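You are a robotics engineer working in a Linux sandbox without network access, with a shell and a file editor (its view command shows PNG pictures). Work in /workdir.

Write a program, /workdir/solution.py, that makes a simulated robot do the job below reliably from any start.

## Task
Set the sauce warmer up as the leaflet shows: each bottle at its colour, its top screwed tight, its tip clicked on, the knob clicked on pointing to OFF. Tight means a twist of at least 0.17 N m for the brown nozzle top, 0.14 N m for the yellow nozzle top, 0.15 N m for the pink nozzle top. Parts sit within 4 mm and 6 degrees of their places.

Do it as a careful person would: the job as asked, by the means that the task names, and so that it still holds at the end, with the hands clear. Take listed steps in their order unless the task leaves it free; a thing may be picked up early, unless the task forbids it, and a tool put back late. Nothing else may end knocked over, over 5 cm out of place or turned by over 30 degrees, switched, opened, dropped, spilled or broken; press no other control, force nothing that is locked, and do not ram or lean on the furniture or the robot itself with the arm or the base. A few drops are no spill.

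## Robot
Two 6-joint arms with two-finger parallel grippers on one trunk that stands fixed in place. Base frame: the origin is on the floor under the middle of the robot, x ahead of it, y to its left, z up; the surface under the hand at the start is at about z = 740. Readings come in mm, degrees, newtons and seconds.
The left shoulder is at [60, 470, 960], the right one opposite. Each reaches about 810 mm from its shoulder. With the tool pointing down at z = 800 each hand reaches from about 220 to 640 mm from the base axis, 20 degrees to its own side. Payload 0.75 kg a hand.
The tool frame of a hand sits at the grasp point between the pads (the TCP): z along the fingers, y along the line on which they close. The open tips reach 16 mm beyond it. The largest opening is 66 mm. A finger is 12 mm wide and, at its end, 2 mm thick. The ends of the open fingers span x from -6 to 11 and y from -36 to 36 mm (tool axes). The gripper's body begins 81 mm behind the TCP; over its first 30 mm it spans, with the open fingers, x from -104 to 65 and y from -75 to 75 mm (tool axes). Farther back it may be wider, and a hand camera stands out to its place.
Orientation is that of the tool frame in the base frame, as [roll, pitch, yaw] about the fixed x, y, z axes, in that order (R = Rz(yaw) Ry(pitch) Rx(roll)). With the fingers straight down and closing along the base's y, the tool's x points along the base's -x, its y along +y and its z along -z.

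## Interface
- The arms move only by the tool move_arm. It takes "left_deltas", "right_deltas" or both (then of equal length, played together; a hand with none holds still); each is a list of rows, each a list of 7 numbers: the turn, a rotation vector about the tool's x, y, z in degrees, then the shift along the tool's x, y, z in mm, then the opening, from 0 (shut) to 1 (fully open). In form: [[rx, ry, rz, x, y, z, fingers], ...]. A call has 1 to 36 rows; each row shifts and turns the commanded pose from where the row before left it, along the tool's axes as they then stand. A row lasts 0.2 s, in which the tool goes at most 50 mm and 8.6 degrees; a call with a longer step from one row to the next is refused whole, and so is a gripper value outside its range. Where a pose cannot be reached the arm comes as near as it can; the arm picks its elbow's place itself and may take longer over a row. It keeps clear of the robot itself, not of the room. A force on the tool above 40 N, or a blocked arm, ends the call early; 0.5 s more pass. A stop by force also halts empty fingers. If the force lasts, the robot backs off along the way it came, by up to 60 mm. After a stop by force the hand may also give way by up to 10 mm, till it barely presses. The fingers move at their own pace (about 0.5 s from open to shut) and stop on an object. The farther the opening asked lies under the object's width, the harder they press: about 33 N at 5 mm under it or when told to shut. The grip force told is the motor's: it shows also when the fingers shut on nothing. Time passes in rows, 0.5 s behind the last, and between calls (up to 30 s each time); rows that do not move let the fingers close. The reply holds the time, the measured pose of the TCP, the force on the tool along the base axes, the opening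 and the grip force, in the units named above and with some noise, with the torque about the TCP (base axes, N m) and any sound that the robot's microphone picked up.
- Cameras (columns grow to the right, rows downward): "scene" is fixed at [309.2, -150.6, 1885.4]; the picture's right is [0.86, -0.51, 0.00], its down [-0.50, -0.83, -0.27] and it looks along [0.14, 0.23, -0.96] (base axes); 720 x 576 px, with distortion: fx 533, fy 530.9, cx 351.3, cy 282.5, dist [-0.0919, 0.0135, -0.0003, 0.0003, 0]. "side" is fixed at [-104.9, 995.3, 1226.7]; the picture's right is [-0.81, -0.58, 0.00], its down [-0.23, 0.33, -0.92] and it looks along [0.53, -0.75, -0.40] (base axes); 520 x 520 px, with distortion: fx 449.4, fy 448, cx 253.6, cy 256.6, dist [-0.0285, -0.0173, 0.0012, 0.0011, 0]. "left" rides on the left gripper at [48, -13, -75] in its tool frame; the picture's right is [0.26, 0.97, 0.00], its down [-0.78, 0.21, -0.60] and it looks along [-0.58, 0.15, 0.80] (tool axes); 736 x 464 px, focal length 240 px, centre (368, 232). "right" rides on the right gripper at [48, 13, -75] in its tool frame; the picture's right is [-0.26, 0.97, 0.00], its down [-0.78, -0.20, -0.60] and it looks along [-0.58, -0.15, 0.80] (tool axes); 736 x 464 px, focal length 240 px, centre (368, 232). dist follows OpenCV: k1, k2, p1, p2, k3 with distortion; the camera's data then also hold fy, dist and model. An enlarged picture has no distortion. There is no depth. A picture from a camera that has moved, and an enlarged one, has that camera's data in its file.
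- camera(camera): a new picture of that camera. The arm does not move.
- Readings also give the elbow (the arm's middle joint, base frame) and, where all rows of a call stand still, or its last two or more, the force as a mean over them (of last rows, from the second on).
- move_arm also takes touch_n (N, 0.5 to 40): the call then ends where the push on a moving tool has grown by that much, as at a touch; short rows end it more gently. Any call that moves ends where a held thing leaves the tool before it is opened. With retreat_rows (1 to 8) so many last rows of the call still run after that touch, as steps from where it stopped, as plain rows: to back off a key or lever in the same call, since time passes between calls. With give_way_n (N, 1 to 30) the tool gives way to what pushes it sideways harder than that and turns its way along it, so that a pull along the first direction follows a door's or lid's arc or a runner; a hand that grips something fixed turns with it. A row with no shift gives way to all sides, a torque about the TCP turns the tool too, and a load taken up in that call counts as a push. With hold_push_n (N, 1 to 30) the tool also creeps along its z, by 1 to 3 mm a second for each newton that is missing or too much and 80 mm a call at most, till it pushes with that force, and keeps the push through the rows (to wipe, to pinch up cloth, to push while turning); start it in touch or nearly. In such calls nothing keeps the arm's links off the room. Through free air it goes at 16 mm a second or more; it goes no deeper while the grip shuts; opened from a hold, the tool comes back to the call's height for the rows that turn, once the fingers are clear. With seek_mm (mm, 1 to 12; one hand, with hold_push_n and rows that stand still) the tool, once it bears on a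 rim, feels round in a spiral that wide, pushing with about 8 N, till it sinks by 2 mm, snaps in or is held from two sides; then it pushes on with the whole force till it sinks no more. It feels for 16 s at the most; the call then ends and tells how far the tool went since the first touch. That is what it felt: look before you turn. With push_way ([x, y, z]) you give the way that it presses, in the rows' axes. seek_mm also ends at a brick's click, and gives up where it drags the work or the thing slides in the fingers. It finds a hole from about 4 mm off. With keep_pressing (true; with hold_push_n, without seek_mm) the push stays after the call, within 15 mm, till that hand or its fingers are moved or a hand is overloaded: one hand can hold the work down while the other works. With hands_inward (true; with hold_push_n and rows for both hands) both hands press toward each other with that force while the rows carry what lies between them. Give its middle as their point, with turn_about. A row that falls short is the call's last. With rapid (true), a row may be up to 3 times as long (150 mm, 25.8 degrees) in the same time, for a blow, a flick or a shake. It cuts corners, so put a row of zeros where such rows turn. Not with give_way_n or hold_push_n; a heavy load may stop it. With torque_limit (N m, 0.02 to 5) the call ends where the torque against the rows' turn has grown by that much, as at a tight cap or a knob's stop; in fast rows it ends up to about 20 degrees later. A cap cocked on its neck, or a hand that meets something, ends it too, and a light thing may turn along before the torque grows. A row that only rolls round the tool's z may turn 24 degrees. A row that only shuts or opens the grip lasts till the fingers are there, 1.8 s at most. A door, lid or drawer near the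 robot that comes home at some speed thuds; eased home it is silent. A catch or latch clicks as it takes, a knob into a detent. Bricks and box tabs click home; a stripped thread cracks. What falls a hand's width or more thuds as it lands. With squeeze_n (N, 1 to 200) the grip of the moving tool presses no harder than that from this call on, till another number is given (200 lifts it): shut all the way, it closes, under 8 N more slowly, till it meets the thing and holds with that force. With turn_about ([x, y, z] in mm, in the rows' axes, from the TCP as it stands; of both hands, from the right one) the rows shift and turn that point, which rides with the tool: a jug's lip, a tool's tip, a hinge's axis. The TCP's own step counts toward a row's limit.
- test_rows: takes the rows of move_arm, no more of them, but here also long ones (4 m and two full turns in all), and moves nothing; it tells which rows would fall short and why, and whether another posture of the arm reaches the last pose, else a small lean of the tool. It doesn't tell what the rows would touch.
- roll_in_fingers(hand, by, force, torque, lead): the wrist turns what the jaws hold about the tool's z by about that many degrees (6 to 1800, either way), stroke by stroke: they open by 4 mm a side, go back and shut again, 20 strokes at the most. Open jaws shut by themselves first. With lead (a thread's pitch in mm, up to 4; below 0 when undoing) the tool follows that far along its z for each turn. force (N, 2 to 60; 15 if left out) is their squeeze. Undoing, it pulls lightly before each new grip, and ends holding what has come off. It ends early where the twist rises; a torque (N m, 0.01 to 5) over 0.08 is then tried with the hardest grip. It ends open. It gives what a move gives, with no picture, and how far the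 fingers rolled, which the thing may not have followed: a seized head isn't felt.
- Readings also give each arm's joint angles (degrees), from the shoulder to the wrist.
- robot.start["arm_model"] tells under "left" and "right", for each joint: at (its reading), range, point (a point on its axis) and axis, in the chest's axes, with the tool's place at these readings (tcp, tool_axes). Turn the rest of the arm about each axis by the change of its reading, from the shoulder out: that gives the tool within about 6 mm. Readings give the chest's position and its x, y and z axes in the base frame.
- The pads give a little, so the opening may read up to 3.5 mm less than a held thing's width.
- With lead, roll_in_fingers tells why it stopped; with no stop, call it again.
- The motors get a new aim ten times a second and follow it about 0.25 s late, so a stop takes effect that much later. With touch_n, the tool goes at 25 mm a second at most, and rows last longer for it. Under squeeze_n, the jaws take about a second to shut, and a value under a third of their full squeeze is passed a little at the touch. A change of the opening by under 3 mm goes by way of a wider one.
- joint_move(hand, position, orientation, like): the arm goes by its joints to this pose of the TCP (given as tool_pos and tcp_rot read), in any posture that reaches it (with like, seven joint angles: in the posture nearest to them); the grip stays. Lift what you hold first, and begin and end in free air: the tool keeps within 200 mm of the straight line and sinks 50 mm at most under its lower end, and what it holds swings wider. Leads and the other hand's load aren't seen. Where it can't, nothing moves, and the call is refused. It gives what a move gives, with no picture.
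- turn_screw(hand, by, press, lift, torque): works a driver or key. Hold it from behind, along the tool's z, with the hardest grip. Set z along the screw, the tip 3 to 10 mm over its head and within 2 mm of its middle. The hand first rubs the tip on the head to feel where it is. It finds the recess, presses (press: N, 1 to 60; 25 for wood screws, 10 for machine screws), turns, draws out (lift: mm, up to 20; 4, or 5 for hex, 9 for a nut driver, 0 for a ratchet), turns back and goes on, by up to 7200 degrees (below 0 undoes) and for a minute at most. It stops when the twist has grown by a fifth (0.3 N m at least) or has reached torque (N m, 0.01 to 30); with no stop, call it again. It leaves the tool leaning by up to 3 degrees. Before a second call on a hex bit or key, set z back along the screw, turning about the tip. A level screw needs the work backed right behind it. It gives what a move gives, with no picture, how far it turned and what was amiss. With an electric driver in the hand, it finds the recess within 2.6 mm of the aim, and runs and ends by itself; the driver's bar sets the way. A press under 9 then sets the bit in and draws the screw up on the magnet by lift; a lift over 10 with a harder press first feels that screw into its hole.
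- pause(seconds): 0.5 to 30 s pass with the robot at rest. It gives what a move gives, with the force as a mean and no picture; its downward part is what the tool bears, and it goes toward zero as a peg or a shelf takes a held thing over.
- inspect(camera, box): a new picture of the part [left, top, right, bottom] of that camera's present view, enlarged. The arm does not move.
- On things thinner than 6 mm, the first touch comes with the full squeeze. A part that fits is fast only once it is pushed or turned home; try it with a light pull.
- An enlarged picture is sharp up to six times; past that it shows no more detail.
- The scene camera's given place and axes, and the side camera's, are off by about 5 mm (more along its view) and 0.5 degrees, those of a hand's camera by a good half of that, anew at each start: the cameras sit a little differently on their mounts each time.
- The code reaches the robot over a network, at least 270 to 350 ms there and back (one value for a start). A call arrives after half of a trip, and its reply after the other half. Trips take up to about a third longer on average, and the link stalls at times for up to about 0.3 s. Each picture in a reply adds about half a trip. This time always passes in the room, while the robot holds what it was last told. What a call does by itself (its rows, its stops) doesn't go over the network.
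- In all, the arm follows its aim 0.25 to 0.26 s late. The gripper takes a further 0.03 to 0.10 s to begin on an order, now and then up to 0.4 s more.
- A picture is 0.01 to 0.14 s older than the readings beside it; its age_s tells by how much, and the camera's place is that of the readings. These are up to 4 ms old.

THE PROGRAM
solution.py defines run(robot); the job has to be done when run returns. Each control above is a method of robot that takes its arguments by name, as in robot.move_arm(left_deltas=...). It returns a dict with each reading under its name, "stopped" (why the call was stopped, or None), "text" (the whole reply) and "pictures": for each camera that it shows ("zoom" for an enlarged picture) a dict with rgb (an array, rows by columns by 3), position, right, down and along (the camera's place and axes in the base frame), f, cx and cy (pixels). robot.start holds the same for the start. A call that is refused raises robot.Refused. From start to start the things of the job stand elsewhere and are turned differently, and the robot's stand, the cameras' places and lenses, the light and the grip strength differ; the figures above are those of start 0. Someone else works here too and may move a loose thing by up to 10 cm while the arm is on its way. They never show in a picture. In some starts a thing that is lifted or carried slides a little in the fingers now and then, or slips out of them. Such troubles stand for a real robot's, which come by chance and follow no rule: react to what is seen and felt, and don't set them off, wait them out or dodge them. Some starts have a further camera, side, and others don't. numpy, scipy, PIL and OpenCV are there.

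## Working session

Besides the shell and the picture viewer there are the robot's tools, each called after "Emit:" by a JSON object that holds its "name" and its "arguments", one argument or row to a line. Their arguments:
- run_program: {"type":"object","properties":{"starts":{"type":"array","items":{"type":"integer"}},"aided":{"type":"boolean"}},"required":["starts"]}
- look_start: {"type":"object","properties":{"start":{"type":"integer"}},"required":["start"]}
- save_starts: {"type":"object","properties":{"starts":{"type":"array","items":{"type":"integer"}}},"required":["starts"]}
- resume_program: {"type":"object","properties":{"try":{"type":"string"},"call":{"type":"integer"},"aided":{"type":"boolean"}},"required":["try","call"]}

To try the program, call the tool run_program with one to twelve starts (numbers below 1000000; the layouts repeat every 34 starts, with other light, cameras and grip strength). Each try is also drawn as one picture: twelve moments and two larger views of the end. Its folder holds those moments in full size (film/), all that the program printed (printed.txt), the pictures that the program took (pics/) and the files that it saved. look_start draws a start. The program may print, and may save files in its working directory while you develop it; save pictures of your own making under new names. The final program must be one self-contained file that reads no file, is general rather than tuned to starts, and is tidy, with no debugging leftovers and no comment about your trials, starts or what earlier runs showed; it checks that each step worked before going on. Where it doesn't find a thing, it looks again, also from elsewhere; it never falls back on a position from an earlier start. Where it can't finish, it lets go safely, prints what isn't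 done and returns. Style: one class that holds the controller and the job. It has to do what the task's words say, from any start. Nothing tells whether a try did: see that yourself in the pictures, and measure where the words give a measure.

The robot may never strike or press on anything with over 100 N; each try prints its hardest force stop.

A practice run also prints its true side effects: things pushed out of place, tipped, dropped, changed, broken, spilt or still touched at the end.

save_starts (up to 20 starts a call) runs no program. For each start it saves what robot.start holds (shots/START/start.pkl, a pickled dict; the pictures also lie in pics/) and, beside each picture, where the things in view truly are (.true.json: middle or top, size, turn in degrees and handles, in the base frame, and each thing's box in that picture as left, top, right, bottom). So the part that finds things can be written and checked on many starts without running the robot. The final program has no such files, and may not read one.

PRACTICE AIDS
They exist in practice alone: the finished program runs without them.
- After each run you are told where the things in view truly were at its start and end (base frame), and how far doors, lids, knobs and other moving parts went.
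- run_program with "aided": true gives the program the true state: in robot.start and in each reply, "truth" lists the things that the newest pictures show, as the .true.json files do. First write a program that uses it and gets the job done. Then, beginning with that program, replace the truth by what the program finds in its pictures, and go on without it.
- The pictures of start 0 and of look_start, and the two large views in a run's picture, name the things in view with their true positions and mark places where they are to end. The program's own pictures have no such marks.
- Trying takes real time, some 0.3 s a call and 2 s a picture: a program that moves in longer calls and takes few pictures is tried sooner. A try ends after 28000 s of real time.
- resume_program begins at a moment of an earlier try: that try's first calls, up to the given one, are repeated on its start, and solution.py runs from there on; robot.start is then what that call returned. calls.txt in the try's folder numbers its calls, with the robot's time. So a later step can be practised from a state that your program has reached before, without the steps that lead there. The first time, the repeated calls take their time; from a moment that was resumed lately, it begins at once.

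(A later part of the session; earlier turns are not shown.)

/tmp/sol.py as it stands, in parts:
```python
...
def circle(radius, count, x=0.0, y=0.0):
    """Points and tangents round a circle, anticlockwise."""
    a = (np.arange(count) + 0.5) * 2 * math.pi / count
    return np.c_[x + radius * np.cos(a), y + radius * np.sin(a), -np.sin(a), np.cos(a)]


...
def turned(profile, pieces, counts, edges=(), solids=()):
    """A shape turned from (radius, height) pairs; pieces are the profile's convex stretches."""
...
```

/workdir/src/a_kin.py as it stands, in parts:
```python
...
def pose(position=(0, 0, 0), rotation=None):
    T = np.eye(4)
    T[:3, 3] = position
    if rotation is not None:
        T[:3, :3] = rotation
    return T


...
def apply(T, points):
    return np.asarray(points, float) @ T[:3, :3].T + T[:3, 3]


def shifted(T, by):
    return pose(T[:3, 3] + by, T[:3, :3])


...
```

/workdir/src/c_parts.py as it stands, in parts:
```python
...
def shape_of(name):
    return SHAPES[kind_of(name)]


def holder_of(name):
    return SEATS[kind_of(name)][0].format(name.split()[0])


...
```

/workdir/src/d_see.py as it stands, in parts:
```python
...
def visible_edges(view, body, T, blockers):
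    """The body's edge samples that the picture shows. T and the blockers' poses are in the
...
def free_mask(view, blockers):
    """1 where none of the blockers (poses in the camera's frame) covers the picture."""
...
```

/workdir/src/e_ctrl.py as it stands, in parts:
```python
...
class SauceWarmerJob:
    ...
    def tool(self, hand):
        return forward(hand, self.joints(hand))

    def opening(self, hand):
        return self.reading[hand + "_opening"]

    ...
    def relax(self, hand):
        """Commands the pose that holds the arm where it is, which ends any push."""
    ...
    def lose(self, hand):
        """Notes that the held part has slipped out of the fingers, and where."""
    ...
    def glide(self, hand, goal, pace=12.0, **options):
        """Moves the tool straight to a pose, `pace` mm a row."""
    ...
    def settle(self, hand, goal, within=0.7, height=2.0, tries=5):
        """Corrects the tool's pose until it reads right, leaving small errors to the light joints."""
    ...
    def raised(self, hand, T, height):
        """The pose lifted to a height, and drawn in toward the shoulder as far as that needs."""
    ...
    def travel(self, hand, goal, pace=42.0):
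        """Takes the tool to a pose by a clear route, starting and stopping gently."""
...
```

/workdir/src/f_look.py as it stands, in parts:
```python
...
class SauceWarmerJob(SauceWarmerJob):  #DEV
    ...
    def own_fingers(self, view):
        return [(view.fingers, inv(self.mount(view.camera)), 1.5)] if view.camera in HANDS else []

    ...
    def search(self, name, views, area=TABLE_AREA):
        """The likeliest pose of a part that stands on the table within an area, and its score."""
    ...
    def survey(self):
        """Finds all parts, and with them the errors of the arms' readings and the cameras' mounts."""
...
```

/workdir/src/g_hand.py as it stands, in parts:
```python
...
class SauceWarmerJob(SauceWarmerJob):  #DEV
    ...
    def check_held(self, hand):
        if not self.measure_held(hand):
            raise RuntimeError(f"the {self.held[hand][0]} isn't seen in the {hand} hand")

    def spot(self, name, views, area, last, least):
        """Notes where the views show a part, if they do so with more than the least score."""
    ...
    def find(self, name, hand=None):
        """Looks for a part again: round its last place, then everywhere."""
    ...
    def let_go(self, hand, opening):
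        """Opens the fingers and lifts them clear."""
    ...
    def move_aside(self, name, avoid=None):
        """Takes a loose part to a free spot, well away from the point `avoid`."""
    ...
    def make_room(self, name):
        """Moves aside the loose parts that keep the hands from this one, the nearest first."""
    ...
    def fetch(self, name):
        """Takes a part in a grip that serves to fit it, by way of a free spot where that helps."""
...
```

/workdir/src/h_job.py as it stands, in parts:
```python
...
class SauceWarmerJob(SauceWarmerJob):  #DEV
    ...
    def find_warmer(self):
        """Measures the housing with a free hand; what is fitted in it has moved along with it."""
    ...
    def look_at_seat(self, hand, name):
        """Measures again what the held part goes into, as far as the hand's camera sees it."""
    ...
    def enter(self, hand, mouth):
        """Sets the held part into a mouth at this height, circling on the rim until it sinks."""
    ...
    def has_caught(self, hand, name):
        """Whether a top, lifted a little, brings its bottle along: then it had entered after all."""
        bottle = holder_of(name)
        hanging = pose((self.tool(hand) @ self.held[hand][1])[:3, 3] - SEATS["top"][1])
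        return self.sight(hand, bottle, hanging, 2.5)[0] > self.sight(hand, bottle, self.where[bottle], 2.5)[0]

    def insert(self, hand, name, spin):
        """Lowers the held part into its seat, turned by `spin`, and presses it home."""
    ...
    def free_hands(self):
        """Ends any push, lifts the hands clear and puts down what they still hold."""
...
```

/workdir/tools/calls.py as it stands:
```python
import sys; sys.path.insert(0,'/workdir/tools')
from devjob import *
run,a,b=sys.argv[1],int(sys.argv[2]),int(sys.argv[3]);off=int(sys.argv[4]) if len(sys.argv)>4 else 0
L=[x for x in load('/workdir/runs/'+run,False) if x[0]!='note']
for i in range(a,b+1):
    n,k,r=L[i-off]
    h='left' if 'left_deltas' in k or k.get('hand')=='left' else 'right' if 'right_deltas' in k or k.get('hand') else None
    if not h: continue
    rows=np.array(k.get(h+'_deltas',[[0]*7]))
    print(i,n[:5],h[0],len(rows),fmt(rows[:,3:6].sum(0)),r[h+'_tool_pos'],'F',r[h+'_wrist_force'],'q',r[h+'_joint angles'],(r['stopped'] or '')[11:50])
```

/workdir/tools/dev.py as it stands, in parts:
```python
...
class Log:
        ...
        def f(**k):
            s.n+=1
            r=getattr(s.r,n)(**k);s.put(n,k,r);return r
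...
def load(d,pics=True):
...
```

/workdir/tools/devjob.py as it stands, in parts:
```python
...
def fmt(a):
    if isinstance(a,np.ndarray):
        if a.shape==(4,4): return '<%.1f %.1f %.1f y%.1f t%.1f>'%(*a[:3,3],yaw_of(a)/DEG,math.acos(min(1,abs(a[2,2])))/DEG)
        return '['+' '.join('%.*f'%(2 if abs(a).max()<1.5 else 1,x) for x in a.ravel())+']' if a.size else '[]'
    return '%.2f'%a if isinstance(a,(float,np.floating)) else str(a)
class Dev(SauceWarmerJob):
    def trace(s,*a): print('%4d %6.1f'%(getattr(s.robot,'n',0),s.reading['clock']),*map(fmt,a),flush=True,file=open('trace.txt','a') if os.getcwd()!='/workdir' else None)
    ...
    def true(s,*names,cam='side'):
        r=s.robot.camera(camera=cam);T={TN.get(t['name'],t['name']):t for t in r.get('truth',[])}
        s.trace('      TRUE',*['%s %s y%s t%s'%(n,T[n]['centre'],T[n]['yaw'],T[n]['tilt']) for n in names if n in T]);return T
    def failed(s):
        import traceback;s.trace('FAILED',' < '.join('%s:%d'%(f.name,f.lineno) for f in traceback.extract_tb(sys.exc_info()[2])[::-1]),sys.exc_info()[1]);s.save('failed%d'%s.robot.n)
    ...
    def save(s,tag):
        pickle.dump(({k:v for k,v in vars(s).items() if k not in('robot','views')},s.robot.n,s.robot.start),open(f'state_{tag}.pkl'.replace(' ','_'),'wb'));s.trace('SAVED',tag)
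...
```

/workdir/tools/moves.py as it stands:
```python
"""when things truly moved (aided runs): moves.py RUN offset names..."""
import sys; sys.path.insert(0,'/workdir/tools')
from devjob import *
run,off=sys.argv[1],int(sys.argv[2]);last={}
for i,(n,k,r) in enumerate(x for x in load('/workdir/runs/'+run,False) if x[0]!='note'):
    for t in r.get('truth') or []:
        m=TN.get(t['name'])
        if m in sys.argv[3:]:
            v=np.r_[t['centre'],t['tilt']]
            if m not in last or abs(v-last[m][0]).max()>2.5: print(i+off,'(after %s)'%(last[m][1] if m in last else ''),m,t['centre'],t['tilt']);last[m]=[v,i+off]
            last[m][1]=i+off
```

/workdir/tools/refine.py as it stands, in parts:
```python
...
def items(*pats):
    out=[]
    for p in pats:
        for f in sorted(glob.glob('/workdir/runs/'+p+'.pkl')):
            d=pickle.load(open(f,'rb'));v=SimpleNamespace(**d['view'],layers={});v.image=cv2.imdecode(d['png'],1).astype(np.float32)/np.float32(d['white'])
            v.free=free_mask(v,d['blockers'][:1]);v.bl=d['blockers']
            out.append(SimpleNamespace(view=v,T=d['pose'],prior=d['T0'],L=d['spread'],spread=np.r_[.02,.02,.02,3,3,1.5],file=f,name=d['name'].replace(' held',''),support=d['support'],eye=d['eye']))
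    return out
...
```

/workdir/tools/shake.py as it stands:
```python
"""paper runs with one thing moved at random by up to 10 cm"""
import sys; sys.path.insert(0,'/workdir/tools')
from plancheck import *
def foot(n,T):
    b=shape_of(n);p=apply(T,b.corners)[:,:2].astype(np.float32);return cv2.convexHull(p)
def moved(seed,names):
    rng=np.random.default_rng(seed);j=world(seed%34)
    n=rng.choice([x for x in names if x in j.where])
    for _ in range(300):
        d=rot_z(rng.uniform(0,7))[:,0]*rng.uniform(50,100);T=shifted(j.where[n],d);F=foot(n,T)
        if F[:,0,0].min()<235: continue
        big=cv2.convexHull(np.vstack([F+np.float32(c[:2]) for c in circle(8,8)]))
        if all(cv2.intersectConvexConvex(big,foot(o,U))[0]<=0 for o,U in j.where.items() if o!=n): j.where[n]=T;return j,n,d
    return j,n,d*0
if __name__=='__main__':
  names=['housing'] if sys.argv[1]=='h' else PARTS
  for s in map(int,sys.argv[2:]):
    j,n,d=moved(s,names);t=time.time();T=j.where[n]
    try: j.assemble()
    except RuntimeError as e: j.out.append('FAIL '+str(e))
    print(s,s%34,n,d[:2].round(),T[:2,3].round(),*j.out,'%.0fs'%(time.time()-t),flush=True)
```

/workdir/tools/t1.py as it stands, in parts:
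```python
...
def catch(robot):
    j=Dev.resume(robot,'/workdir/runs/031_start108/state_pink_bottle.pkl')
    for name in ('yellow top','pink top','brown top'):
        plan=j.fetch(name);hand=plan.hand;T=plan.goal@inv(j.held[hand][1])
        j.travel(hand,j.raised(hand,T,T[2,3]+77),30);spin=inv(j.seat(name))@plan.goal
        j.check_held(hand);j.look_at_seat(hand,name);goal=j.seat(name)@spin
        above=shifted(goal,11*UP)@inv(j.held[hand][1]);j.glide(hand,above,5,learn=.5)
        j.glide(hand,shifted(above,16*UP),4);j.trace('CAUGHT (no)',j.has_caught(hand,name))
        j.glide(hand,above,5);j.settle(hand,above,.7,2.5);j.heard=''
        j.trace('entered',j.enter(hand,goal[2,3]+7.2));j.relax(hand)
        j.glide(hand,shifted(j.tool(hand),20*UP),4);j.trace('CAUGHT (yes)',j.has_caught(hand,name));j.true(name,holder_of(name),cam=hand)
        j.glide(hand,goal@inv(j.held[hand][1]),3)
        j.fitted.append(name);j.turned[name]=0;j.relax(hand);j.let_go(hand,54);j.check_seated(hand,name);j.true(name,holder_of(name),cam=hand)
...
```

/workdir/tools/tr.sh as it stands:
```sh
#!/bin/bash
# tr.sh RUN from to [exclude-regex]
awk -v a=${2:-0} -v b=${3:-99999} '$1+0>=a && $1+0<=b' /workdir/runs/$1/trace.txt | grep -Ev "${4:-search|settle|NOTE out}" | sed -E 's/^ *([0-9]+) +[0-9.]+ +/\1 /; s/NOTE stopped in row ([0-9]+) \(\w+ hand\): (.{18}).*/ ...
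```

Emit:
{"name": "resume_program", "arguments": {
  "try": "031_start108",
  "call": 727,
  "aided": true
}}

```text
start 108: the program ran to its end; ended at 1518 s after 27 calls; force stops 1, the hardest at 40 N; side effects: sw berry top on the floor; picture: runs/033_start108/film.png
truly, at the start (base frame, mm): warmer housing middle [495.0, 105.0, 788.0], turned -86.0 degrees; water pan middle [557.0, 459.0, 782.0], turned 108.0 degrees; bottle plate middle [334.0, 323.0, 757.0], turned -93.0 degrees; brown squeeze bottle middle [639.0, -358.0, 814.0], turned 149.0 degrees; yellow squeeze bottle middle [528.0, -183.0, 814.0], turned -111.0 degrees; pink squeeze bottle middle [509.0, -287.0, 814.0], turned 41.0 degrees; brown nozzle top middle [414.0, -120.0, 761.0], turned -173.0 degrees; brown tip cap middle [607.0, -259.0, 749.0], turned 142.0 degrees; yellow nozzle top middle [431.0, -200.0, 761.0], turned 2.0 degrees; yellow tip cap middle [588.0, -152.0, 749.0], turned 177.0 degrees; pink nozzle top middle [327.0, -292.0, 761.0], turned 73.0 degrees; pink tip cap middle [274.0, 34.0, 749.0], turned -118.0 degrees; thermostat knob middle [305.0, 146.0, 753.0], turned -17.0 degrees
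truly, at the end (base frame, mm): warmer housing middle [495.0, 105.0, 788.0], turned -86.0 degrees; water pan middle [497.0, 136.0, 802.0], turned 94.0 degrees; bottle plate middle [502.0, 151.0, 851.0], turned -69.0 degrees; brown squeeze bottle middle [476.0, 216.0, 838.0], turned 140.0 degrees; yellow squeeze bottle middle [502.0, 150.0, 838.0], turned -109.0 degrees; pink squeeze bottle middle [593.0, 32.0, 775.0], turned 6.0 degrees; brown nozzle top middle [415.0, -119.0, 761.0], turned -174.0 degrees; brown tip cap middle [607.0, -259.0, 749.0], turned 142.0 degrees; yellow nozzle top middle [443.0, 56.0, 846.0], turned 52.0 degrees; yellow tip cap middle [588.0, -152.0, 749.0], turned 177.0 degrees; pink nozzle top middle [-1213.0, 1231.0, 20.0], turned -144.0 degrees; pink tip cap middle [274.0, 34.0, 749.0], turned -118.0 degrees; thermostat knob middle [305.0, 146.0, 753.0], turned -17.0 degrees; leaflet middle [702.0, 90.0, 873.0], turned -91.0 degrees
resumed /workdir/runs/031_start108/state_tight_pink_top.pkl 1485.7 1477.0
```

```bash
cd /workdir
cat > tools/t2.py <<'E'
import sys; sys.path.insert(0,'/workdir/tools')
from devjob import *
import traceback
class Drop(Dev):
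    drops={}
    def follow(s,hand,path,*a,**k):
        name=s.held.get(hand,('',))[0]
        if s.drops.get(name) and sys._getframe(1).f_code.co_name=='travel':
            n=max(1,int(len(path)*s.drops[name].pop(0)))
            super().follow(hand,path[:n],rest=0);s.jaws[hand]=min(66,s.opening(hand)+16)
            try: super().follow(hand,path[n:n+1],rest=3)
            finally: s.trace('DROPPED',name);s.true(name,cam='scene')
            s.lose(hand)
        return super().follow(hand,path,*a,**k)
    def persist(s,f,*a):
        for _ in range(4):
            try:
                if s.retrying: s.free_hands()
                if f==s.place: s.find_warmer()
                f(*a);s.retrying=False;print('ok',*a);return True
            except RuntimeError as e: s.failed();print('  ',str(e)[:60]);s.retrying=True;s.missed=[]
        print('GAVE UP',*a)
    def carry(s,name):
        """takes it toward the warmer (dropping it on the way the first time), then stands it down"""
        if name not in s.where: s.find(name)
        s.make_room(name)
        if s.drops.get(name):
            p=s.fetch(name);T=p.goal@inv(s.held[p.hand][1]);s.travel(p.hand,s.raised(p.hand,T,T[2,3]+60),30)
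        if not s.move_aside(name): raise RuntimeError('no plan')
        s.true(name,cam='scene')
    def seat(s,name,where=None):
        w=dict(where or s.where)
        if holder_of(name) not in s.fitted+['housing']: w[holder_of(name)]=s.seat(holder_of(name),w)
        return super().seat(name,w)
def catch(j):
    for n in PARTS[:5]: j.persist(j.place,n)
    for name,pull in (('yellow top',(-22,0,0)),('pink top',(18,-12,0)),('brown top',(5,22,0))):
        plan=j.fetch(name);hand=plan.hand;T=plan.goal@inv(j.held[hand][1])
        j.travel(hand,j.raised(hand,T,T[2,3]+77),30);spin=inv(j.seat(name))@plan.goal
        j.check_held(hand);j.look_at_seat(hand,name);goal=j.seat(name)@spin
        above=shifted(goal,11*UP)@inv(j.held[hand][1]);j.glide(hand,above,5,learn=.5)
        j.glide(hand,shifted(above,16*UP),4);print('CAUGHT (no)',j.has_caught(hand,name))
        j.glide(hand,above,5);j.settle(hand,above,.7,2.5);j.heard=''
        j.trace('entered',j.enter(hand,goal[2,3]+7.2));j.relax(hand)
        j.glide(hand,shifted(j.tool(hand),20*UP),4);print('CAUGHT (yes)',j.has_caught(hand,name));j.true(name,holder_of(name),cam=hand)
        j.glide(hand,goal@inv(j.held[hand][1]),3)
        B=pose(goal[:3,3]-60*UP);j.glide(hand,shifted(B@pose(rotation=rot(np.cross(UP,pull)/95))@inv(B)@j.tool(hand),3*UP),3)
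        j.fitted.append(name);j.turned[name]=0;j.relax(hand);j.let_go(hand,54);j.true(name,holder_of(name),cam=hand)
        j.persist(j.check_seated,hand,name);j.true(name,holder_of(name),cam=hand)
def run(robot,plans):
    for k,plan in enumerate(plans):
        try: os.mkdir('/tmp/ticket/%d'%k);break
        except FileExistsError: pass
    j=Drop(Log(robot));print('scenario',k,plan)
    try:
        j.survey();j.save('survey')
        if plan=='catch': return catch(j)
        j.drops={n:list(f) for n,f in plan.items()}
        for n in plan: j.persist(j.place if n in('pan','plate') else j.carry,n)
    except Exception: print(traceback.format_exc()[-600:])
E
rm -rf /tmp/ticket; mkdir /tmp/ticket; cat > solution.py <<'E'
import sys; sys.path.insert(0,'/workdir/tools')
import t2
def run(robot): t2.run(robot,['catch',
 {'pan':[.3,.75],'plate':[.3,.7],'brown tip':[.5],'knob':[.5],'pink top':[.5]},
 {'pan':[.55],'plate':[.55],'yellow bottle':[.5],'pink tip':[.5]},
 {'pan':[.65],'plate':[.62],'yellow top':[.5],'yellow tip':[.3]},
 {'pan':[.45,.85],'plate':[.45,.8],'brown bottle':[.5],'brown top':[.3]}])
E
```

```text
(no output)
```

Emit:
{"name": "run_program", "arguments": {
  "starts": [151,152,153,155,156],
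  "aided": true
}}

```text
start 151: the program ran to its end; ended at 1487 s after 605 calls; force stops 0; side effects: none; picture: runs/034_start151/film.png
truly, at the start (base frame, mm): warmer housing middle [544.0, 157.0, 788.0], turned -95.0 degrees; water pan middle [600.0, 501.0, 782.0], turned 102.0 degrees; bottle plate middle [435.0, 483.0, 757.0], turned -105.0 degrees; brown squeeze bottle middle [671.0, -321.0, 814.0], turned 158.0 degrees; yellow squeeze bottle middle [669.0, -122.0, 814.0], turned -174.0 degrees; pink squeeze bottle middle [640.0, -222.0, 814.0], turned 0.0 degrees; brown nozzle top middle [591.0, -73.0, 761.0], turned 125.0 degrees; brown tip cap middle [302.0, -303.0, 749.0], turned 108.0 degrees; yellow nozzle top middle [508.0, -216.0, 761.0], turned 74.0 degrees; yellow tip cap middle [510.0, -155.0, 749.0], turned 31.0 degrees; pink nozzle top middle [436.0, -234.0, 761.0], turned 171.0 degrees; pink tip cap middle [332.0, -82.0, 749.0], turned 119.0 degrees; thermostat knob middle [329.0, 46.0, 753.0], turned 129.0 degrees
truly, at the end (base frame, mm): warmer housing middle [544.0, 157.0, 788.0], turned -95.0 degrees; water pan middle [600.0, 501.0, 782.0], turned 102.0 degrees; bottle plate middle [435.0, 483.0, 757.0], turned -105.0 degrees; brown squeeze bottle middle [671.0, -321.0, 814.0], turned 158.0 degrees; yellow squeeze bottle middle [669.0, -122.0, 814.0], turned -174.0 degrees; pink squeeze bottle middle [640.0, -222.0, 814.0], turned 0.0 degrees; brown nozzle top middle [591.0, -73.0, 761.0], turned 125.0 degrees; brown tip cap middle [302.0, -303.0, 749.0], turned 108.0 degrees; yellow nozzle top middle [508.0, -216.0, 761.0], turned 74.0 degrees; yellow tip cap middle [510.0, -155.0, 749.0],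 turned 31.0 degrees; pink nozzle top middle [436.0, -234.0, 761.0], turned 171.0 degrees; pink tip cap middle [332.0, -82.0, 749.0], turned 119.0 degrees; thermostat knob middle [329.0, 46.0, 753.0], turned 129.0 degrees
scenario 3 {'pan': [0.65], 'plate': [0.62], 'yellow top': [0.5], 'yellow tip': [0.3]}
   the pan is nowhere to be seen
   the pan is nowhere to be seen
   the pan is nowhere to be seen
   the pan is nowhere to be seen
GAVE UP pan
   the plate is nowhere to be seen
   the plate is nowhere to be seen
   the plate is nowhere to be seen
   the plate is nowhere to be seen
GAVE UP plate
   no hand can get at the yellow top or its place
   no hand can get at the yellow top or its place
   no hand can get at the yellow top or its place
   no hand can get at the yellow top or its place
GAVE UP yellow top
   no hand can get at the yellow tip or its place
   no hand can get at the yellow tip or its place
   no hand can get at the yellow tip or its place
   no hand can get at the yellow tip or its place
GAVE UP yellow tip

start 152: the program ran to its end; ended at 1035 s after 489 calls; force stops 0; side effects: none; picture: runs/034_start152/film.png
truly, at the start (base frame, mm): warmer housing middle [512.0, 197.0, 788.0], turned -80.0 degrees; water pan middle [612.0, 521.0, 782.0], turned 33.0 degrees; bottle plate middle [306.0, 422.0, 757.0], turned -100.0 degrees; brown squeeze bottle middle [600.0, -261.0, 814.0], turned -41.0 degrees; yellow squeeze bottle middle [506.0, -25.0, 814.0], turned 107.0 degrees; pink squeeze bottle middle [573.0, -123.0, 814.0], turned -81.0 degrees; brown nozzle top middle [358.0, -85.0, 761.0], turned 114.0 degrees; brown tip cap middle [422.0, -32.0, 749.0], turned 71.0 degrees; yellow nozzle top middle [470.0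, -113.0, 761.0], turned -100.0 degrees; yellow tip cap middle [651.0, -194.0, 749.0], turned -75.0 degrees; pink nozzle top middle [500.0, -271.0, 761.0], turned -60.0 degrees; pink tip cap middle [599.0, -38.0, 749.0], turned 92.0 degrees; thermostat knob middle [310.0, 132.0, 753.0], turned 20.0 degrees
truly, at the end (base frame, mm): warmer housing middle [512.0, 197.0, 788.0], turned -80.0 degrees; water pan middle [511.0, 230.0, 802.0], turned -80.0 degrees; bottle plate middle [512.0, 229.0, 851.0], turned -80.0 degrees; brown squeeze bottle middle [600.0, -261.0, 814.0], turned -41.0 degrees; yellow squeeze bottle middle [338.0, 23.0, 814.0], turned 177.0 degrees; pink squeeze bottle middle [276.0, -58.0, 814.0], turned -51.0 degrees; brown nozzle top middle [357.0, -86.0, 761.0], turned 113.0 degrees; brown tip cap middle [387.0, -100.0, 749.0], turned 83.0 degrees; yellow nozzle top middle [470.0, -113.0, 761.0], turned -100.0 degrees; yellow tip cap middle [651.0, -194.0, 749.0], turned -75.0 degrees; pink nozzle top middle [500.0, -271.0, 761.0], turned -60.0 degrees; pink tip cap middle [478.0, -35.0, 749.0], turned 89.0 degrees; thermostat knob middle [310.0, 132.0, 753.0], turned 20.0 degrees; leaflet middle [737.0, 188.0, 873.0], turned -94.0 degrees
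scenario 2 {'pan': [0.55], 'plate': [0.55], 'yellow bottle': [0.5], 'pink tip': [0.5]}
   the pan slipped out of the left hand
   the pan doesn't go in
ok pan
   the plate slipped out of the left hand
ok plate
   the yellow bottle slipped out of the left hand
ok yellow bottle
   the pink tip slipped out of the right hand
ok pink tip

start 153: the program ran to its end; ended at 922 s after 452 calls; force stops 0; side effects: none; picture: runs/034_start153/film.png
truly, at the start (base frame, mm): warmer housing middle [498.0, 198.0, 788.0], turned -104.0 degrees; water pan middle [601.0, 506.0, 782.0], turned 10.0 degrees; bottle plate middle [344.0, 542.0, 757.0], turned -83.0 degrees; brown squeeze bottle middle [644.0, -96.0, 814.0], turned -152.0 degrees; yellow squeeze bottle middle [552.0, -35.0, 814.0], turned -92.0 degrees; pink squeeze bottle middle [539.0, -138.0, 814.0], turned 47.0 degrees; brown nozzle top middle [382.0, -68.0, 761.0], turned 120.0 degrees; brown tip cap middle [447.0, -141.0, 749.0], turned -45.0 degrees; yellow nozzle top middle [298.0, -59.0, 761.0], turned -151.0 degrees; yellow tip cap middle [344.0, -160.0, 749.0], turned -162.0 degrees; pink nozzle top middle [433.0, -204.0, 761.0], turned -99.0 degrees; pink tip cap middle [258.0, 109.0, 749.0], turned -167.0 degrees; thermostat knob middle [356.0, 15.0, 753.0], turned 163.0 degrees
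truly, at the end (base frame, mm): warmer housing middle [498.0, 198.0, 788.0], turned -104.0 degrees; water pan middle [509.0, 228.0, 802.0], turned -104.0 degrees; bottle plate middle [510.0, 228.0, 851.0], turned -104.0 degrees; brown squeeze bottle middle [527.0, 296.0, 838.0], turned -112.0 degrees; yellow squeeze bottle middle [509.0, 228.0, 838.0], turned -14.0 degrees; pink squeeze bottle middle [492.0, 159.0, 841.0], turned 34.0 degrees; brown nozzle top middle [540.0, 383.0, 761.0], turned 110.0 degrees; brown tip cap middle [447.0, -141.0, 749.0], turned -45.0 degrees; yellow nozzle top middle [509.0, 228.0, 927.0], turned -166.0 degrees; yellow tip cap middle [344.0, -160.0, 749.0], turned -162.0 degrees; pink nozzle top middle [503.0, 152.0, 929.0], turned 176.0 degrees; pink tip cap middle [258.0, 109.0, 749.0], turned -167.0 degrees; thermostat knob middle [356.0, 15.0, 753.0], turned 163.0 degrees; leaflet middle [714.0, 195.0, 873.0], turned -90.0 degrees
scenario 0 catch
ok pan
ok plate
ok brown bottle
ok yellow bottle
ok pink bottle
CAUGHT (no) False
CAUGHT (yes) True
ok left yellow top
CAUGHT (no) False
CAUGHT (yes) True
ok left pink top
CAUGHT (no) False
CAUGHT (yes) False
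   the brown top doesn't sit in its place
Traceback (most recent call last):
  File "/workdir/tools/t2.py", line 57, in run
    if plan=='catch': return catch(j)
                             ~~~~~^^^
  File "/workdir/tools/t2.py", line 49, in catch
    j.persist(j.check_seated,hand,name);j.true(name,holder_of(name),cam=hand)
    ~~~~~~~~~^^^^^^^^^^^^^^^^^^^^^^^^^^
  File "/workdir/tools/t2.py", line 20, in persist
    f(*a);s.retrying=False;print('ok',*a);return True
    ~^^^^
  File "/workdir/src/h_job.py", line 171, in check_seated
    self.fitted.remove(name)
    ~~~~~~~~~~~~~~~~~~^^^^^^
ValueError: list.remove(x): x not in list

start 155: the program ran to its end; ended at 1684 s after 746 calls; force stops 0; side effects: none; picture: runs/034_start155/film.png
truly, at the start (base frame, mm): warmer housing middle [476.0, 198.0, 788.0], turned 104.0 degrees; water pan middle [540.0, 505.0, 782.0], turned 114.0 degrees; bottle plate middle [295.0, 478.0, 757.0], turned 85.0 degrees; brown squeeze bottle middle [654.0, -196.0, 814.0], turned 23.0 degrees; yellow squeeze bottle middle [503.0, -68.0, 814.0], turned -58.0 degrees; pink squeeze bottle middle [533.0, -164.0, 814.0], turned 109.0 degrees; brown nozzle top middle [351.0, -44.0, 761.0], turned 9.0 degrees; brown tip cap middle [255.0, -94.0, 749.0], turned 68.0 degrees; yellow nozzle top middle [454.0, -140.0, 761.0], turned -93.0 degrees; yellow tip cap middle [408.0, -190.0, 749.0], turned -127.0 degrees; pink nozzle top middle [305.0, -252.0, 761.0], turned 171.0 degrees; pink tip cap middle [585.0, -248.0, 749.0], turned 96.0 degrees; thermostat knob middle [292.0, 43.0, 753.0], turned 77.0 degrees; leaflet middle [712.0, 99.0, 873.0], turned -88.0 degrees
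truly, at the end (base frame, mm): warmer housing middle [476.0, 198.0, 788.0], turned 104.0 degrees; water pan middle [521.0, 225.0, 870.0], turned 107.0 degrees; bottle plate middle [295.0, 478.0, 757.0], turned 85.0 degrees; brown squeeze bottle middle [654.0, -196.0, 814.0], turned 23.0 degrees; yellow squeeze bottle middle [503.0, -68.0, 814.0], turned -58.0 degrees; pink squeeze bottle middle [533.0, -164.0, 814.0], turned 109.0 degrees; brown nozzle top middle [351.0, -44.0, 761.0], turned 9.0 degrees; brown tip cap middle [255.0, -94.0, 749.0], turned 68.0 degrees; yellow nozzle top middle [454.0, -140.0, 761.0], turned -93.0 degrees; yellow tip cap middle [413.0, -203.0, 749.0], turned -130.0 degrees; pink nozzle top middle [274.0, 23.0, 761.0], turned 108.0 degrees; pink tip cap middle [585.0, -248.0, 749.0], turned 96.0 degrees; thermostat knob middle [304.0, 73.0, 753.0], turned 2.0 degrees; leaflet middle [712.0, 99.0, 873.0], turned -88.0 degrees
scenario 1 {'pan': [0.3, 0.75], 'plate': [0.3, 0.7], 'brown tip': [0.5], 'knob': [0.5], 'pink top': [0.5]}
   the pan slipped out of the left hand
   the pan slipped out of the left hand
   the warmer can't be made out
   the warmer can't be made out
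GAVE UP pan
   the plate is nowhere to be seen
   the plate is nowhere to be seen
   the plate is nowhere to be seen
   the plate is nowhere to be seen
GAVE UP plate
   no hand can get at the brown tip or its place
   no hand can get at the brown tip or its place
   no hand can get at the brown tip or its place
   no hand can get at the brown tip or its place
GAVE UP brown tip
   the knob slipped out of the left hand
ok knob
   the pink top slipped out of the right hand
ok pink top

start 156: the program ran to its end; ended at 576 s after 277 calls; force stops 0; side effects: none; picture: runs/034_start156/film.png
truly, at the start (base frame, mm): warmer housing middle [554.0, 238.0, 788.0], turned -95.0 degrees; water pan middle [608.0, 637.0, 782.0], turned -69.0 degrees; bottle plate middle [421.0, 555.0, 757.0], turned -102.0 degrees; brown squeeze bottle middle [483.0, -284.0, 814.0], turned -24.0 degrees; yellow squeeze bottle middle [575.0, -18.0, 814.0], turned -88.0 degrees; pink squeeze bottle middle [643.0, -106.0, 814.0], turned 50.0 degrees; brown nozzle top middle [413.0, 116.0, 761.0], turned -130.0 degrees; brown tip cap middle [480.0, -106.0, 749.0], turned 27.0 degrees; yellow nozzle top middle [412.0, -86.0, 761.0], turned 38.0 degrees; yellow tip cap middle [552.0, -112.0, 749.0], turned 4.0 degrees; pink nozzle top middle [535.0, -194.0, 761.0], turned -134.0 degrees; pink tip cap middle [338.0, -109.0, 749.0], turned -91.0 degrees; thermostat knob middle [342.0, 117.0, 753.0], turned 50.0 degrees
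truly, at the end (base frame, mm): warmer housing middle [562.0, 325.0, 788.0], turned -96.0 degrees; water pan middle [660.0, 554.0, 827.0], turned -69.0 degrees; bottle plate middle [568.0, 357.0, 832.0], turned -96.0 degrees; brown squeeze bottle middle [334.0, -5.0, 814.0], turned 110.0 degrees; yellow squeeze bottle middle [575.0, -18.0, 814.0], turned -88.0 degrees; pink squeeze bottle middle [643.0, -106.0, 814.0], turned 50.0 degrees; brown nozzle top middle [301.0, 641.0, 761.0], turned -27.0 degrees; brown tip cap middle [480.0, -106.0, 749.0], turned 27.0 degrees; yellow nozzle top middle [412.0, -86.0, 761.0], turned 38.0 degrees; yellow tip cap middle [552.0, -112.0, 749.0], turned 4.0 degrees; pink nozzle top middle [535.0, -194.0, 761.0], turned -134.0 degrees; pink tip cap middle [338.0, -109.0, 749.0], turned -91.0 degrees; thermostat knob middle [342.0, 117.0, 753.0], turned 50.0 degrees
scenario 4 {'pan': [0.45, 0.85], 'plate': [0.45, 0.8], 'brown bottle': [0.5], 'brown top': [0.3]}
   the pan slipped out of the left hand
   no hand can get at the pan or its place
   no hand can get at the pan or its place
   no hand can get at the pan or its place
GAVE UP pan
   the plate slipped out of the left hand
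   the plate slipped out of the left hand
   the plate doesn't sit in its place
   the plate doesn't sit in its place
GAVE UP plate
   the brown bottle slipped out of the right hand
ok brown bottle
   the brown top slipped out of the left hand
ok brown top
```

```bash
cd /workdir; head -32 runs/034_start151/trace.txt | cut -c1-200; ls runs/034_start151/pics | head -30 | tr '\n' ' '
```

```text
   5    9.9 search housing 0.27 <781.0 124.0 740.0 y-96.2 t0.0>
  21   44.6 fingers right 0.89 [1.6 -2.1 -4.6]
  38   80.7 fingers left 0.88 [2.5 0.6 2.4]
  38   80.7 first [0.19 0.29 0.35 0.27 0.20 0.20 0.40 0.34] [1.00 0.67 0.96 0.89 0.60 0.90 0.67 0.98]
  38   80.7 first [0.21 0.34 0.30 0.29 0.28 0.19 0.39 0.34] [0.91 0.62 0.93 0.84 0.69 0.95 0.68 0.93]
  38   80.7 calibrate 5 72.60 [0.2 -0.5 -0.7 7.4 0.3 3.0] [0.6 -1.0 -1.4 -2.0 -4.3 3.1] [2.4 0.6 2.4] [1.6 -2.1 -4.6] [0.00 0.00 0.00]
  38   80.7 search leaflet 0.26 <653.0 240.0 740.0 y-98.1 t0.0>
  38   80.7 search plate 0.20 <455.0 543.3 740.0 y73.0 t0.0>
  38   80.7 search pan 0.17 <655.0 570.0 740.0 y94.6 t0.0>
  38   80.7 search pink bottle 0.34 <685.6 -203.4 740.0 y0.0 t0.0>
  38   80.7 search yellow bottle 0.32 <722.7 -101.9 740.0 y0.0 t0.0>
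  38   80.7 search brown bottle 0.29 <747.5 -319.8 740.0 y0.0 t0.0>
  38   80.7 calibrate 0 3.40 [0.00 0.00 0.00 0.00 0.00 0.00] [0.00 0.00 0.00 0.00 0.00 0.00] [2.4 0.6 2.4] [1.6 -2.1 -4.6] [0.00 0.00 0.00]
  38   80.7 search pink top 0.39 <425.0 -226.7 740.0 y0.0 t0.0>
  38   80.7 search yellow top 0.34 <665.0 -118.1 740.0 y0.0 t0.0>
  38   80.7 search brown top 0.29 <585.0 -68.6 740.0 y0.0 t0.0>
  38   80.7 search knob 0.24 <434.2 584.4 740.0 y-156.0 t0.0>
  38   80.7 calibrate 0 3.40 [0.00 0.00 0.00 0.00 0.00 0.00] [0.00 0.00 0.00 0.00 0.00 0.00] [2.4 0.6 2.4] [1.6 -2.1 -4.6] [0.00 0.00 0.00]
  38   80.7 search pink tip 0.26 <226.3 380.0 740.0 y0.0 t0.0>
  38   80.7 search yellow tip 0.27 <769.0 -161.3 740.0 y0.0 t0.0>
  38   80.7 search brown tip 0.26 <687.7 -332.0 740.0 y0.0 t0.0>
  38   80.7 labels [0.4 0.0 0.8 0.4 0.4 1.7 0.8 0.3 1.3] {'brown': 1, 'yellow': -1, 'pink': 0}
  38   80.7 SAVED survey
  40  115.1 measure housing 0.00 0.00 <771.3 159.2 740.0 y87.3 t0.0> [-0.00 -0.00 0.00] 
  47  127.0       TRUE housing [544.0, 157.0, 788.0] y-95.0 t0
  47  127.0 search housing 0.00 None
  76  187.3       TRUE housing [544.0, 157.0, 788.0] y-95.0 t0
  76  187.3 search housing 0.39 <541.0 160.0 740.0 y-96.2 t0.0>
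  78  199.9 measure housing 0.24 0.53 <542.0 160.0 740.3 y-96.2 t0.0> [1.01 0.03 0.28] 
  85  214.0       TRUE housing [544.0, 157.0, 788.0] y-95.0 t0
  85  214.0 search housing 0.55 <547.0 146.0 740.0 y-90.9 t0.0>
  87  219.4 measure housing 0.75 0.45 <545.6 150.5 740.9 y-91.7 t0.2> [-1.4 4.5 0.9] 
000_left.json 000_left.png 000_right.json 000_right.png 000_scene.json 000_scene.png 000_side.json 000_side.png 006_scene.json 006_scene.png 009_right.json 009_right.png 011_right.json 011_right.png 014_right.json 014_right.png 016_right.json 016_right.png 019_right.json 019_right.png 021_right.json 021_right.png 024_right.json 024_right.png 026_right.json 026_right.png 030_left.json 030_left.png 033_left.json 033_left.png 
```

View /workdir/runs/034_start151/pics/006_scene.png

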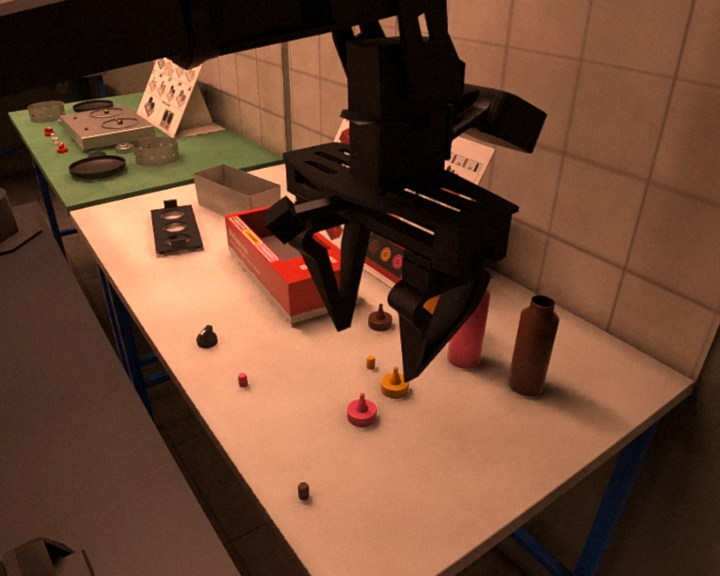

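```bash
cd /workdir && python3 - <<'E'
import json,glob,re
seen={}
for f in glob.glob('shots/*/pics/000_scene.json')+glob.glob('runs/*/pics/000_scene.json'):
    s=int(re.search(r'(?:shots/|start)(\d+)/',f).group(1));seen[s]=json.load(open(f))
print('; '.join('%d(%d):%s f%d'%(s,s%34,[round(x) for x in seen[s]['position']],seen[s].get('f',seen[s].get('fx',0))) for s in sorted(seen,key=lambda s:(s%34,s))))
E
```

```text
0(0):[309, -151, 1885] f533; 1(1):[-173, -445, 1408] f711; 103(1):[140, 307, 1864] f557; 2(2):[9, 172, 2213] f717; 3(3):[586, -566, 1655] f617; 105(3):[112, -685, 1420] f679; 4(4):[589, -589, 1529] f587; 106(4):[549, -557, 1577] f593; 140(4):[241, -975, 1599] f717; 5(5):[66, -19, 1870] f567; 6(6):[354, 162, 1933] f519; 108(6):[598, -71, 1908] f518; 7(7):[78, -723, 1084] f625; 8(8):[-15, 358, 2200] f716; 110(8):[162, 218, 1902] f565; 9(9):[416, -44, 2252] f619; 111(9):[467, 242, 2265] f561; 145(9):[159, -6, 1871] f583; 10(10):[161, -124, 1838] f564; 112(10):[531, 110, 1861] f513; 11(11):[602, 22, 2291] f670; 12(12):[639, -64, 1897] f505; 13(13):[269, 302, 1892] f492; 115(13):[198, 486, 1835] f469; 149(13):[639, 190, 2246] f684; 14(14):[682, 28, 1810] f526; 150(14):[126, 245, 1866] f557; 15(15):[136, -746, 1217] f580; 151(15):[91, -696, 1299] f571; 16(16):[628, 254, 1869] f517; 152(16):[70, 11, 1817] f540; 17(17):[538, 165, 1870] f562; 153(17):[-77, 161, 2135] f717; 18(18):[585, -165, 1884] f571; 19(19):[260, -1088, 1230] f717; 155(19):[155, -698, 1238] f584; 20(20):[690, -705, 1232] f624; 156(20):[528, -173, 1859] f508; 21(21):[123, 387, 1878] f501; 22(22):[-43, -17, 2187] f717; 23(23):[525, -113, 1909] f418; 24(24):[138, -700, 1094] f588; 25(25):[490, -169, 1863] f489; 26(26):[54, -689, 1265] f717; 27(27):[452, -50, 2280] f569; 28(28):[64, -792, 1250] f630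; 29(29):[73, 242, 1924] f544; 30(30):[660, -47, 2259] f717; 31(31):[98, 164, 1901] f568; 32(32):[4, 114, 2194] f717; 33(33):[351, -30, 2268] f716
```

```bash
cd /workdir && python3 tools/moves.py 034_start156 0 housing pan; tools/tr.sh 034_start156 40 75 "settle|held" | cut -c1-150; python3 tools/moves.py 034_start155 0 housing pan "yellow tip"; tools/tr.sh 034_start155 40 125 "settle|held|SAVED" | cut -c1-150
```

```text
0 (after ) housing [554.0, 238.0, 788.0] 0
0 (after ) pan [608.0, 637.0, 782.0] 0
41 (after 40) housing [562.0, 325.0, 788.0] 0
47 (after 46) pan [601.0, 636.0, 792.0] 3
49 (after 48) pan [614.0, 520.0, 907.0] 3
50 (after 49) pan [658.0, 553.0, 828.0] 37
40 measure housing 0.79 0.58 <554.2 242.4 740.5 y-94.6 t0.2> [-0.27 -0.21 0.52] 
40 plan pan 5.43 left True <-2.0 45.8 82.7 y-0.0 t0.0> <562.8 273.8 760.6 y85.4 t0.0>
42 measure pan 0.78 0.69 <605.2 642.5 740.3 y111.4 t0.9> [-1.23 -0.22 0.30] 
46 shut 2.60 28.50 [-0.9 0.2 -1.6]
50 DROPPED pan
51 TRUE pan [658.0, 553.0, 828.0] y-70.0 t37
51 LOST pan <613.7 493.7 873.0 y101.5 t2.3>
51 FAILED lose:98 < follow:13 < travel:273 < place:191 < persist:20 the pan slipped out of the left hand
51 SAVED failed51
56 measure housing 0.45 0.58 <553.7 242.3 740.4 y-95.2 t0.3> [-0.50 -0.07 -0.12] 
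63 TRUE pan [658.0, 553.0, 828.0] y-70.0 t37
63 search pan 0.30 <575.3 397.2 740.0 y86.4 t0.0>
63 search fallen pan 0.38 <695.1 561.6 805.0 y134.1 t50.9>
63 plan pan inf
63 FAILED fetch:400 < place:189 < persist:20 no hand can get at the pan or its place
63 SAVED failed63
68 measure housing 0.46 0.58 <553.5 241.2 740.3 y-95.2 t0.3> [-0.16 -1.07 -0.11] 
68 plan pan inf
68 FAILED fetch:400 < place:189 < persist:20 no hand can get at the pan or its place
68 SAVED failed68
73 measure housing 0.45 0.59 <553.5 241.1 740.4 y-95.2 t0.2> [0.01 -0.08 0.14] 
73 plan pan inf
73 FAILED fetch:400 < place:189 < persist:20 no hand can get at the pan or its place
73 SAVED failed73
0 (after ) housing [476.0, 198.0, 788.0] 0
0 (after ) pan [540.0, 505.0, 782.0] 0
0 (after ) yellow tip [408.0, -190.0, 749.0] 0
86 (after 85) pan [537.0, 505.0, 789.0] 4
88 (after 87) pan [538.0, 484.0, 904.0] 3
89 (after 88) pan [558.0, 492.0, 782.0] 0
108 (after 107) pan [555.0, 491.0, 782.0] 0
109 (after 108) pan [556.0, 491.0, 791.0] 4
111 (after 110) pan [506.0, 225.0, 936.0] 2
112 (after 111) pan [517.0, 227.0, 871.0] 9
193 (after 192) pan [518.0, 225.0, 871.0] 5
195 (after 194) pan [520.0, 226.0, 870.0] 9
710 (after 709) yellow tip [413.0, -203.0, 749.0] 0
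40 measure housing 0.12 0.61 <420.3 210.2 740.2 y81.5 t0.0> [1.8 -0.4 0.2] 
47 TRUE housing [476.0, 198.0, 788.0] y104.0 t0
47 search housing 0.57 <452.5 200.6 740.0 y102.0 t0.0>
49 measure housing 0.78 0.84 <456.1 202.2 738.5 y102.5 t1.1> [3.6 1.6 -1.5] 
78 TRUE pan [540.0, 505.0, 782.0] y114.0 t0
78 search pan 0.27 <511.7 496.7 740.0 y113.2 t0.0>
78 search fallen pan 0.27 <549.8 511.5 782.1 y112.7 t86.4>
78 plan pan 3.95 left True <-2.0 -45.8 82.7 y-0.0 t0.0> <458.7 168.5 758.1 y102.5 t0.0>
80 measure pan 0.68 0.58 <524.0 498.5 738.5 y113.1 t0.3> [12.4 1.9 -1.5] 
85 shut 3.00 32.70 [-0.01 0.67 -1.24]
89 NOTE heard: thud
89 DROPPED pan
90 TRUE pan [558.0, 492.0, 782.0] y115.0 t0
90 LOST pan <526.2 451.3 866.8 y111.4 t0.9>
90 FAILED lose:98 < follow:13 < travel:273 < place:191 < persist:20 the pan slipped out of the left hand
95 measure housing 0.72 0.63 <454.9 201.8 738.2 y102.7 t1.5> [-1.23 -0.43 -0.28] 
102 TRUE pan [558.0, 492.0, 782.0] y115.0 t0
102 search pan 0.48 <535.7 480.9 740.0 y113.2 t0.0>
102 search fallen pan 0.51 <535.3 482.7 735.4 y113.6 t2.2>
102 plan pan 3.57 left True <-2.0 -45.8 82.7 y-0.0 t0.0> <458.2 168.0 757.8 y102.7 t0.0>
104 measure pan 0.69 0.57 <542.2 485.8 738.6 y113.9 t0.1> [6.5 4.8 -1.4] 
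108 shut 3.00 32.50 [-0.63 0.22 -0.30]
112 DROPPED pan
113 TRUE pan [517.0, 227.0, 871.0] y106.0 t9
113 LOST pan <477.5 201.1 898.8 y104.0 t0.3>
113 FAILED lose:98 < follow:13 < travel:273 < place:191 < persist:20 the pan slipped out of the left hand
118 measure housing 0.41 0.63 <454.8 202.1 738.4 y102.7 t1.6> [-0.14 0.34 0.16] 
125 TRUE housing [476.0, 198.0, 788.0] y104.0 t0
125 search housing 0.33 <453.9 203.3 740.0 y102.0 t0.0>
```

```bash
cd /workdir && ls runs/034_start15[256]/spot* | tr '\n' ' ' | sed 's/runs.034_//g'; cat > tools/spot.py <<'E'
import sys; sys.path.insert(0,'/workdir/tools')
from devjob import *
def spotted(f):
    d,name,V,area,last,true=pickle.load(open('/workdir/runs/'+f,'rb'))
    j=Dev.__new__(Dev);vars(j).update(d);j.robot=SimpleNamespace(n=0);views=[]
    for v in V:
        v=SimpleNamespace(**v);v.image=cv2.imdecode(v.png,1).astype(np.float32)/np.float32(j.white[v.camera]);v.layers={};v.free=free_mask(v,j.own_fingers(v));views.append(v)
    return j,name,views,area,last,true
def draw(j,name,views,Ts):
    ims=[]
    for v in views:
        im=np.clip(v.image[...,::-1],0,255).astype(np.uint8).copy()
        for T,c in zip(Ts,((0,255,0),(255,0,0))):
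            if T is None: continue
            for p in visible_edges(v,shape_of(name),inv(j.eye(v))@T,[]).pixels: cv2.circle(im,(int(p[0]),int(p[1])),1,c,-1)
        ims.append(im[:,140:600])
    return np.hstack(ims)
if __name__=='__main__':
    out=[]
    for f in sys.argv[1:]:
        j,name,views,area,last,true=spotted(f);t=time.time();j.trace=lambda *a:print(' ',*map(fmt,a))
        print(f,true and (true['centre'],true['yaw'],true['tilt']))
        ok=j.spot(name,views,area,last,.36);print('  ',ok,fmt(apply(j.where[name],shape_of(name).middle)) if ok else '','%.0fs'%(time.time()-t))
        out.append(draw(j,name,views[:3],[j.where.get(name)]))
    cv2.imwrite('/workdir/view/spot.png',np.vstack(out))
E
python3 tools/spot.py 034_start156/spot_0063.pkl 034_start155/spot_0125.pkl; grep -h "measure housing" runs/029_start1{06,10,11,15}/trace.txt | cut -c1-110 | head -12
```

```text
start152/spot_0062.pkl start152/spot_0071.pkl start152/spot_0080.pkl start152/spot_0089.pkl start152/spot_0098.pkl start152/spot_0107.pkl start152/spot_0369.pkl start152/spot_0411.pkl start152/spot_0421.pkl start152/spot_0473.pkl start155/spot_0047.pkl start155/spot_0078.pkl start155/spot_0102.pkl start155/spot_0125.pkl start155/spot_0154.pkl start155/spot_0163.pkl start155/spot_0192.pkl start155/spot_0201.pkl start155/spot_0213.pkl start155/spot_0222.pkl start155/spot_0251.pkl start155/spot_0260.pkl start155/spot_0272.pkl start155/spot_0303.pkl start155/spot_0331.pkl start155/spot_0340.pkl start155/spot_0369.pkl start155/spot_0400.pkl start155/spot_0428.pkl start155/spot_0437.pkl start155/spot_0468.pkl start155/spot_0496.pkl start155/spot_0505.pkl start155/spot_0534.pkl start155/spot_0565.pkl start155/spot_0593.pkl start155/spot_0621.pkl start155/spot_0643.pkl start155/spot_0688.pkl start155/spot_0697.pkl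 start155/spot_0721.pkl start155/spot_0730.pkl start156/spot_0063.pkl start156/spot_0100.pkl start156/spot_0122.pkl start156/spot_0131.pkl start156/spot_0221.pkl start156/spot_0260.pkl 034_start156/spot_0063.pkl ([658.0, 553.0, 828.0], -70.0, 37)
  search pan 0.30 <575.3 397.2 740.0 y86.4 t0.0>
  search fallen pan 0.38 <695.1 561.6 805.0 y134.1 t50.9>
   True [726.6 568.2 831.2] 2s
034_start155/spot_0125.pkl ([476.0, 198.0, 788.0], 104.0, 0)
  search housing 0.33 <453.9 203.3 740.0 y102.0 t0.0>
   False  0s
  40  110.0 measure housing 0.84 0.63 <479.4 78.4 739.6 y-92.3 t0.1> [-0.04 -0.23 -0.38] 
  58  154.8 measure housing 0.69 0.56 <479.1 79.1 740.0 y-92.3 t0.1> [-0.29 0.69 0.40] 
  70  185.3 measure housing 0.84 0.65 <397.5 85.9 740.4 y-89.2 t0.5> [-0.9 -0.9 -1.9] 
  91  237.0 measure housing 0.72 0.56 <396.6 85.9 740.3 y-89.3 t0.1> [-0.95 -0.01 -0.04] 
 107  274.1 measure housing 0.72 0.62 <478.4 73.5 740.4 y-94.5 t0.7> [-0.3 2.6 -2.6] 
  40   81.8 measure housing 0.83 0.62 <500.4 214.3 739.7 y-88.7 t0.0> [-0.08 -0.23 -0.27] 
```

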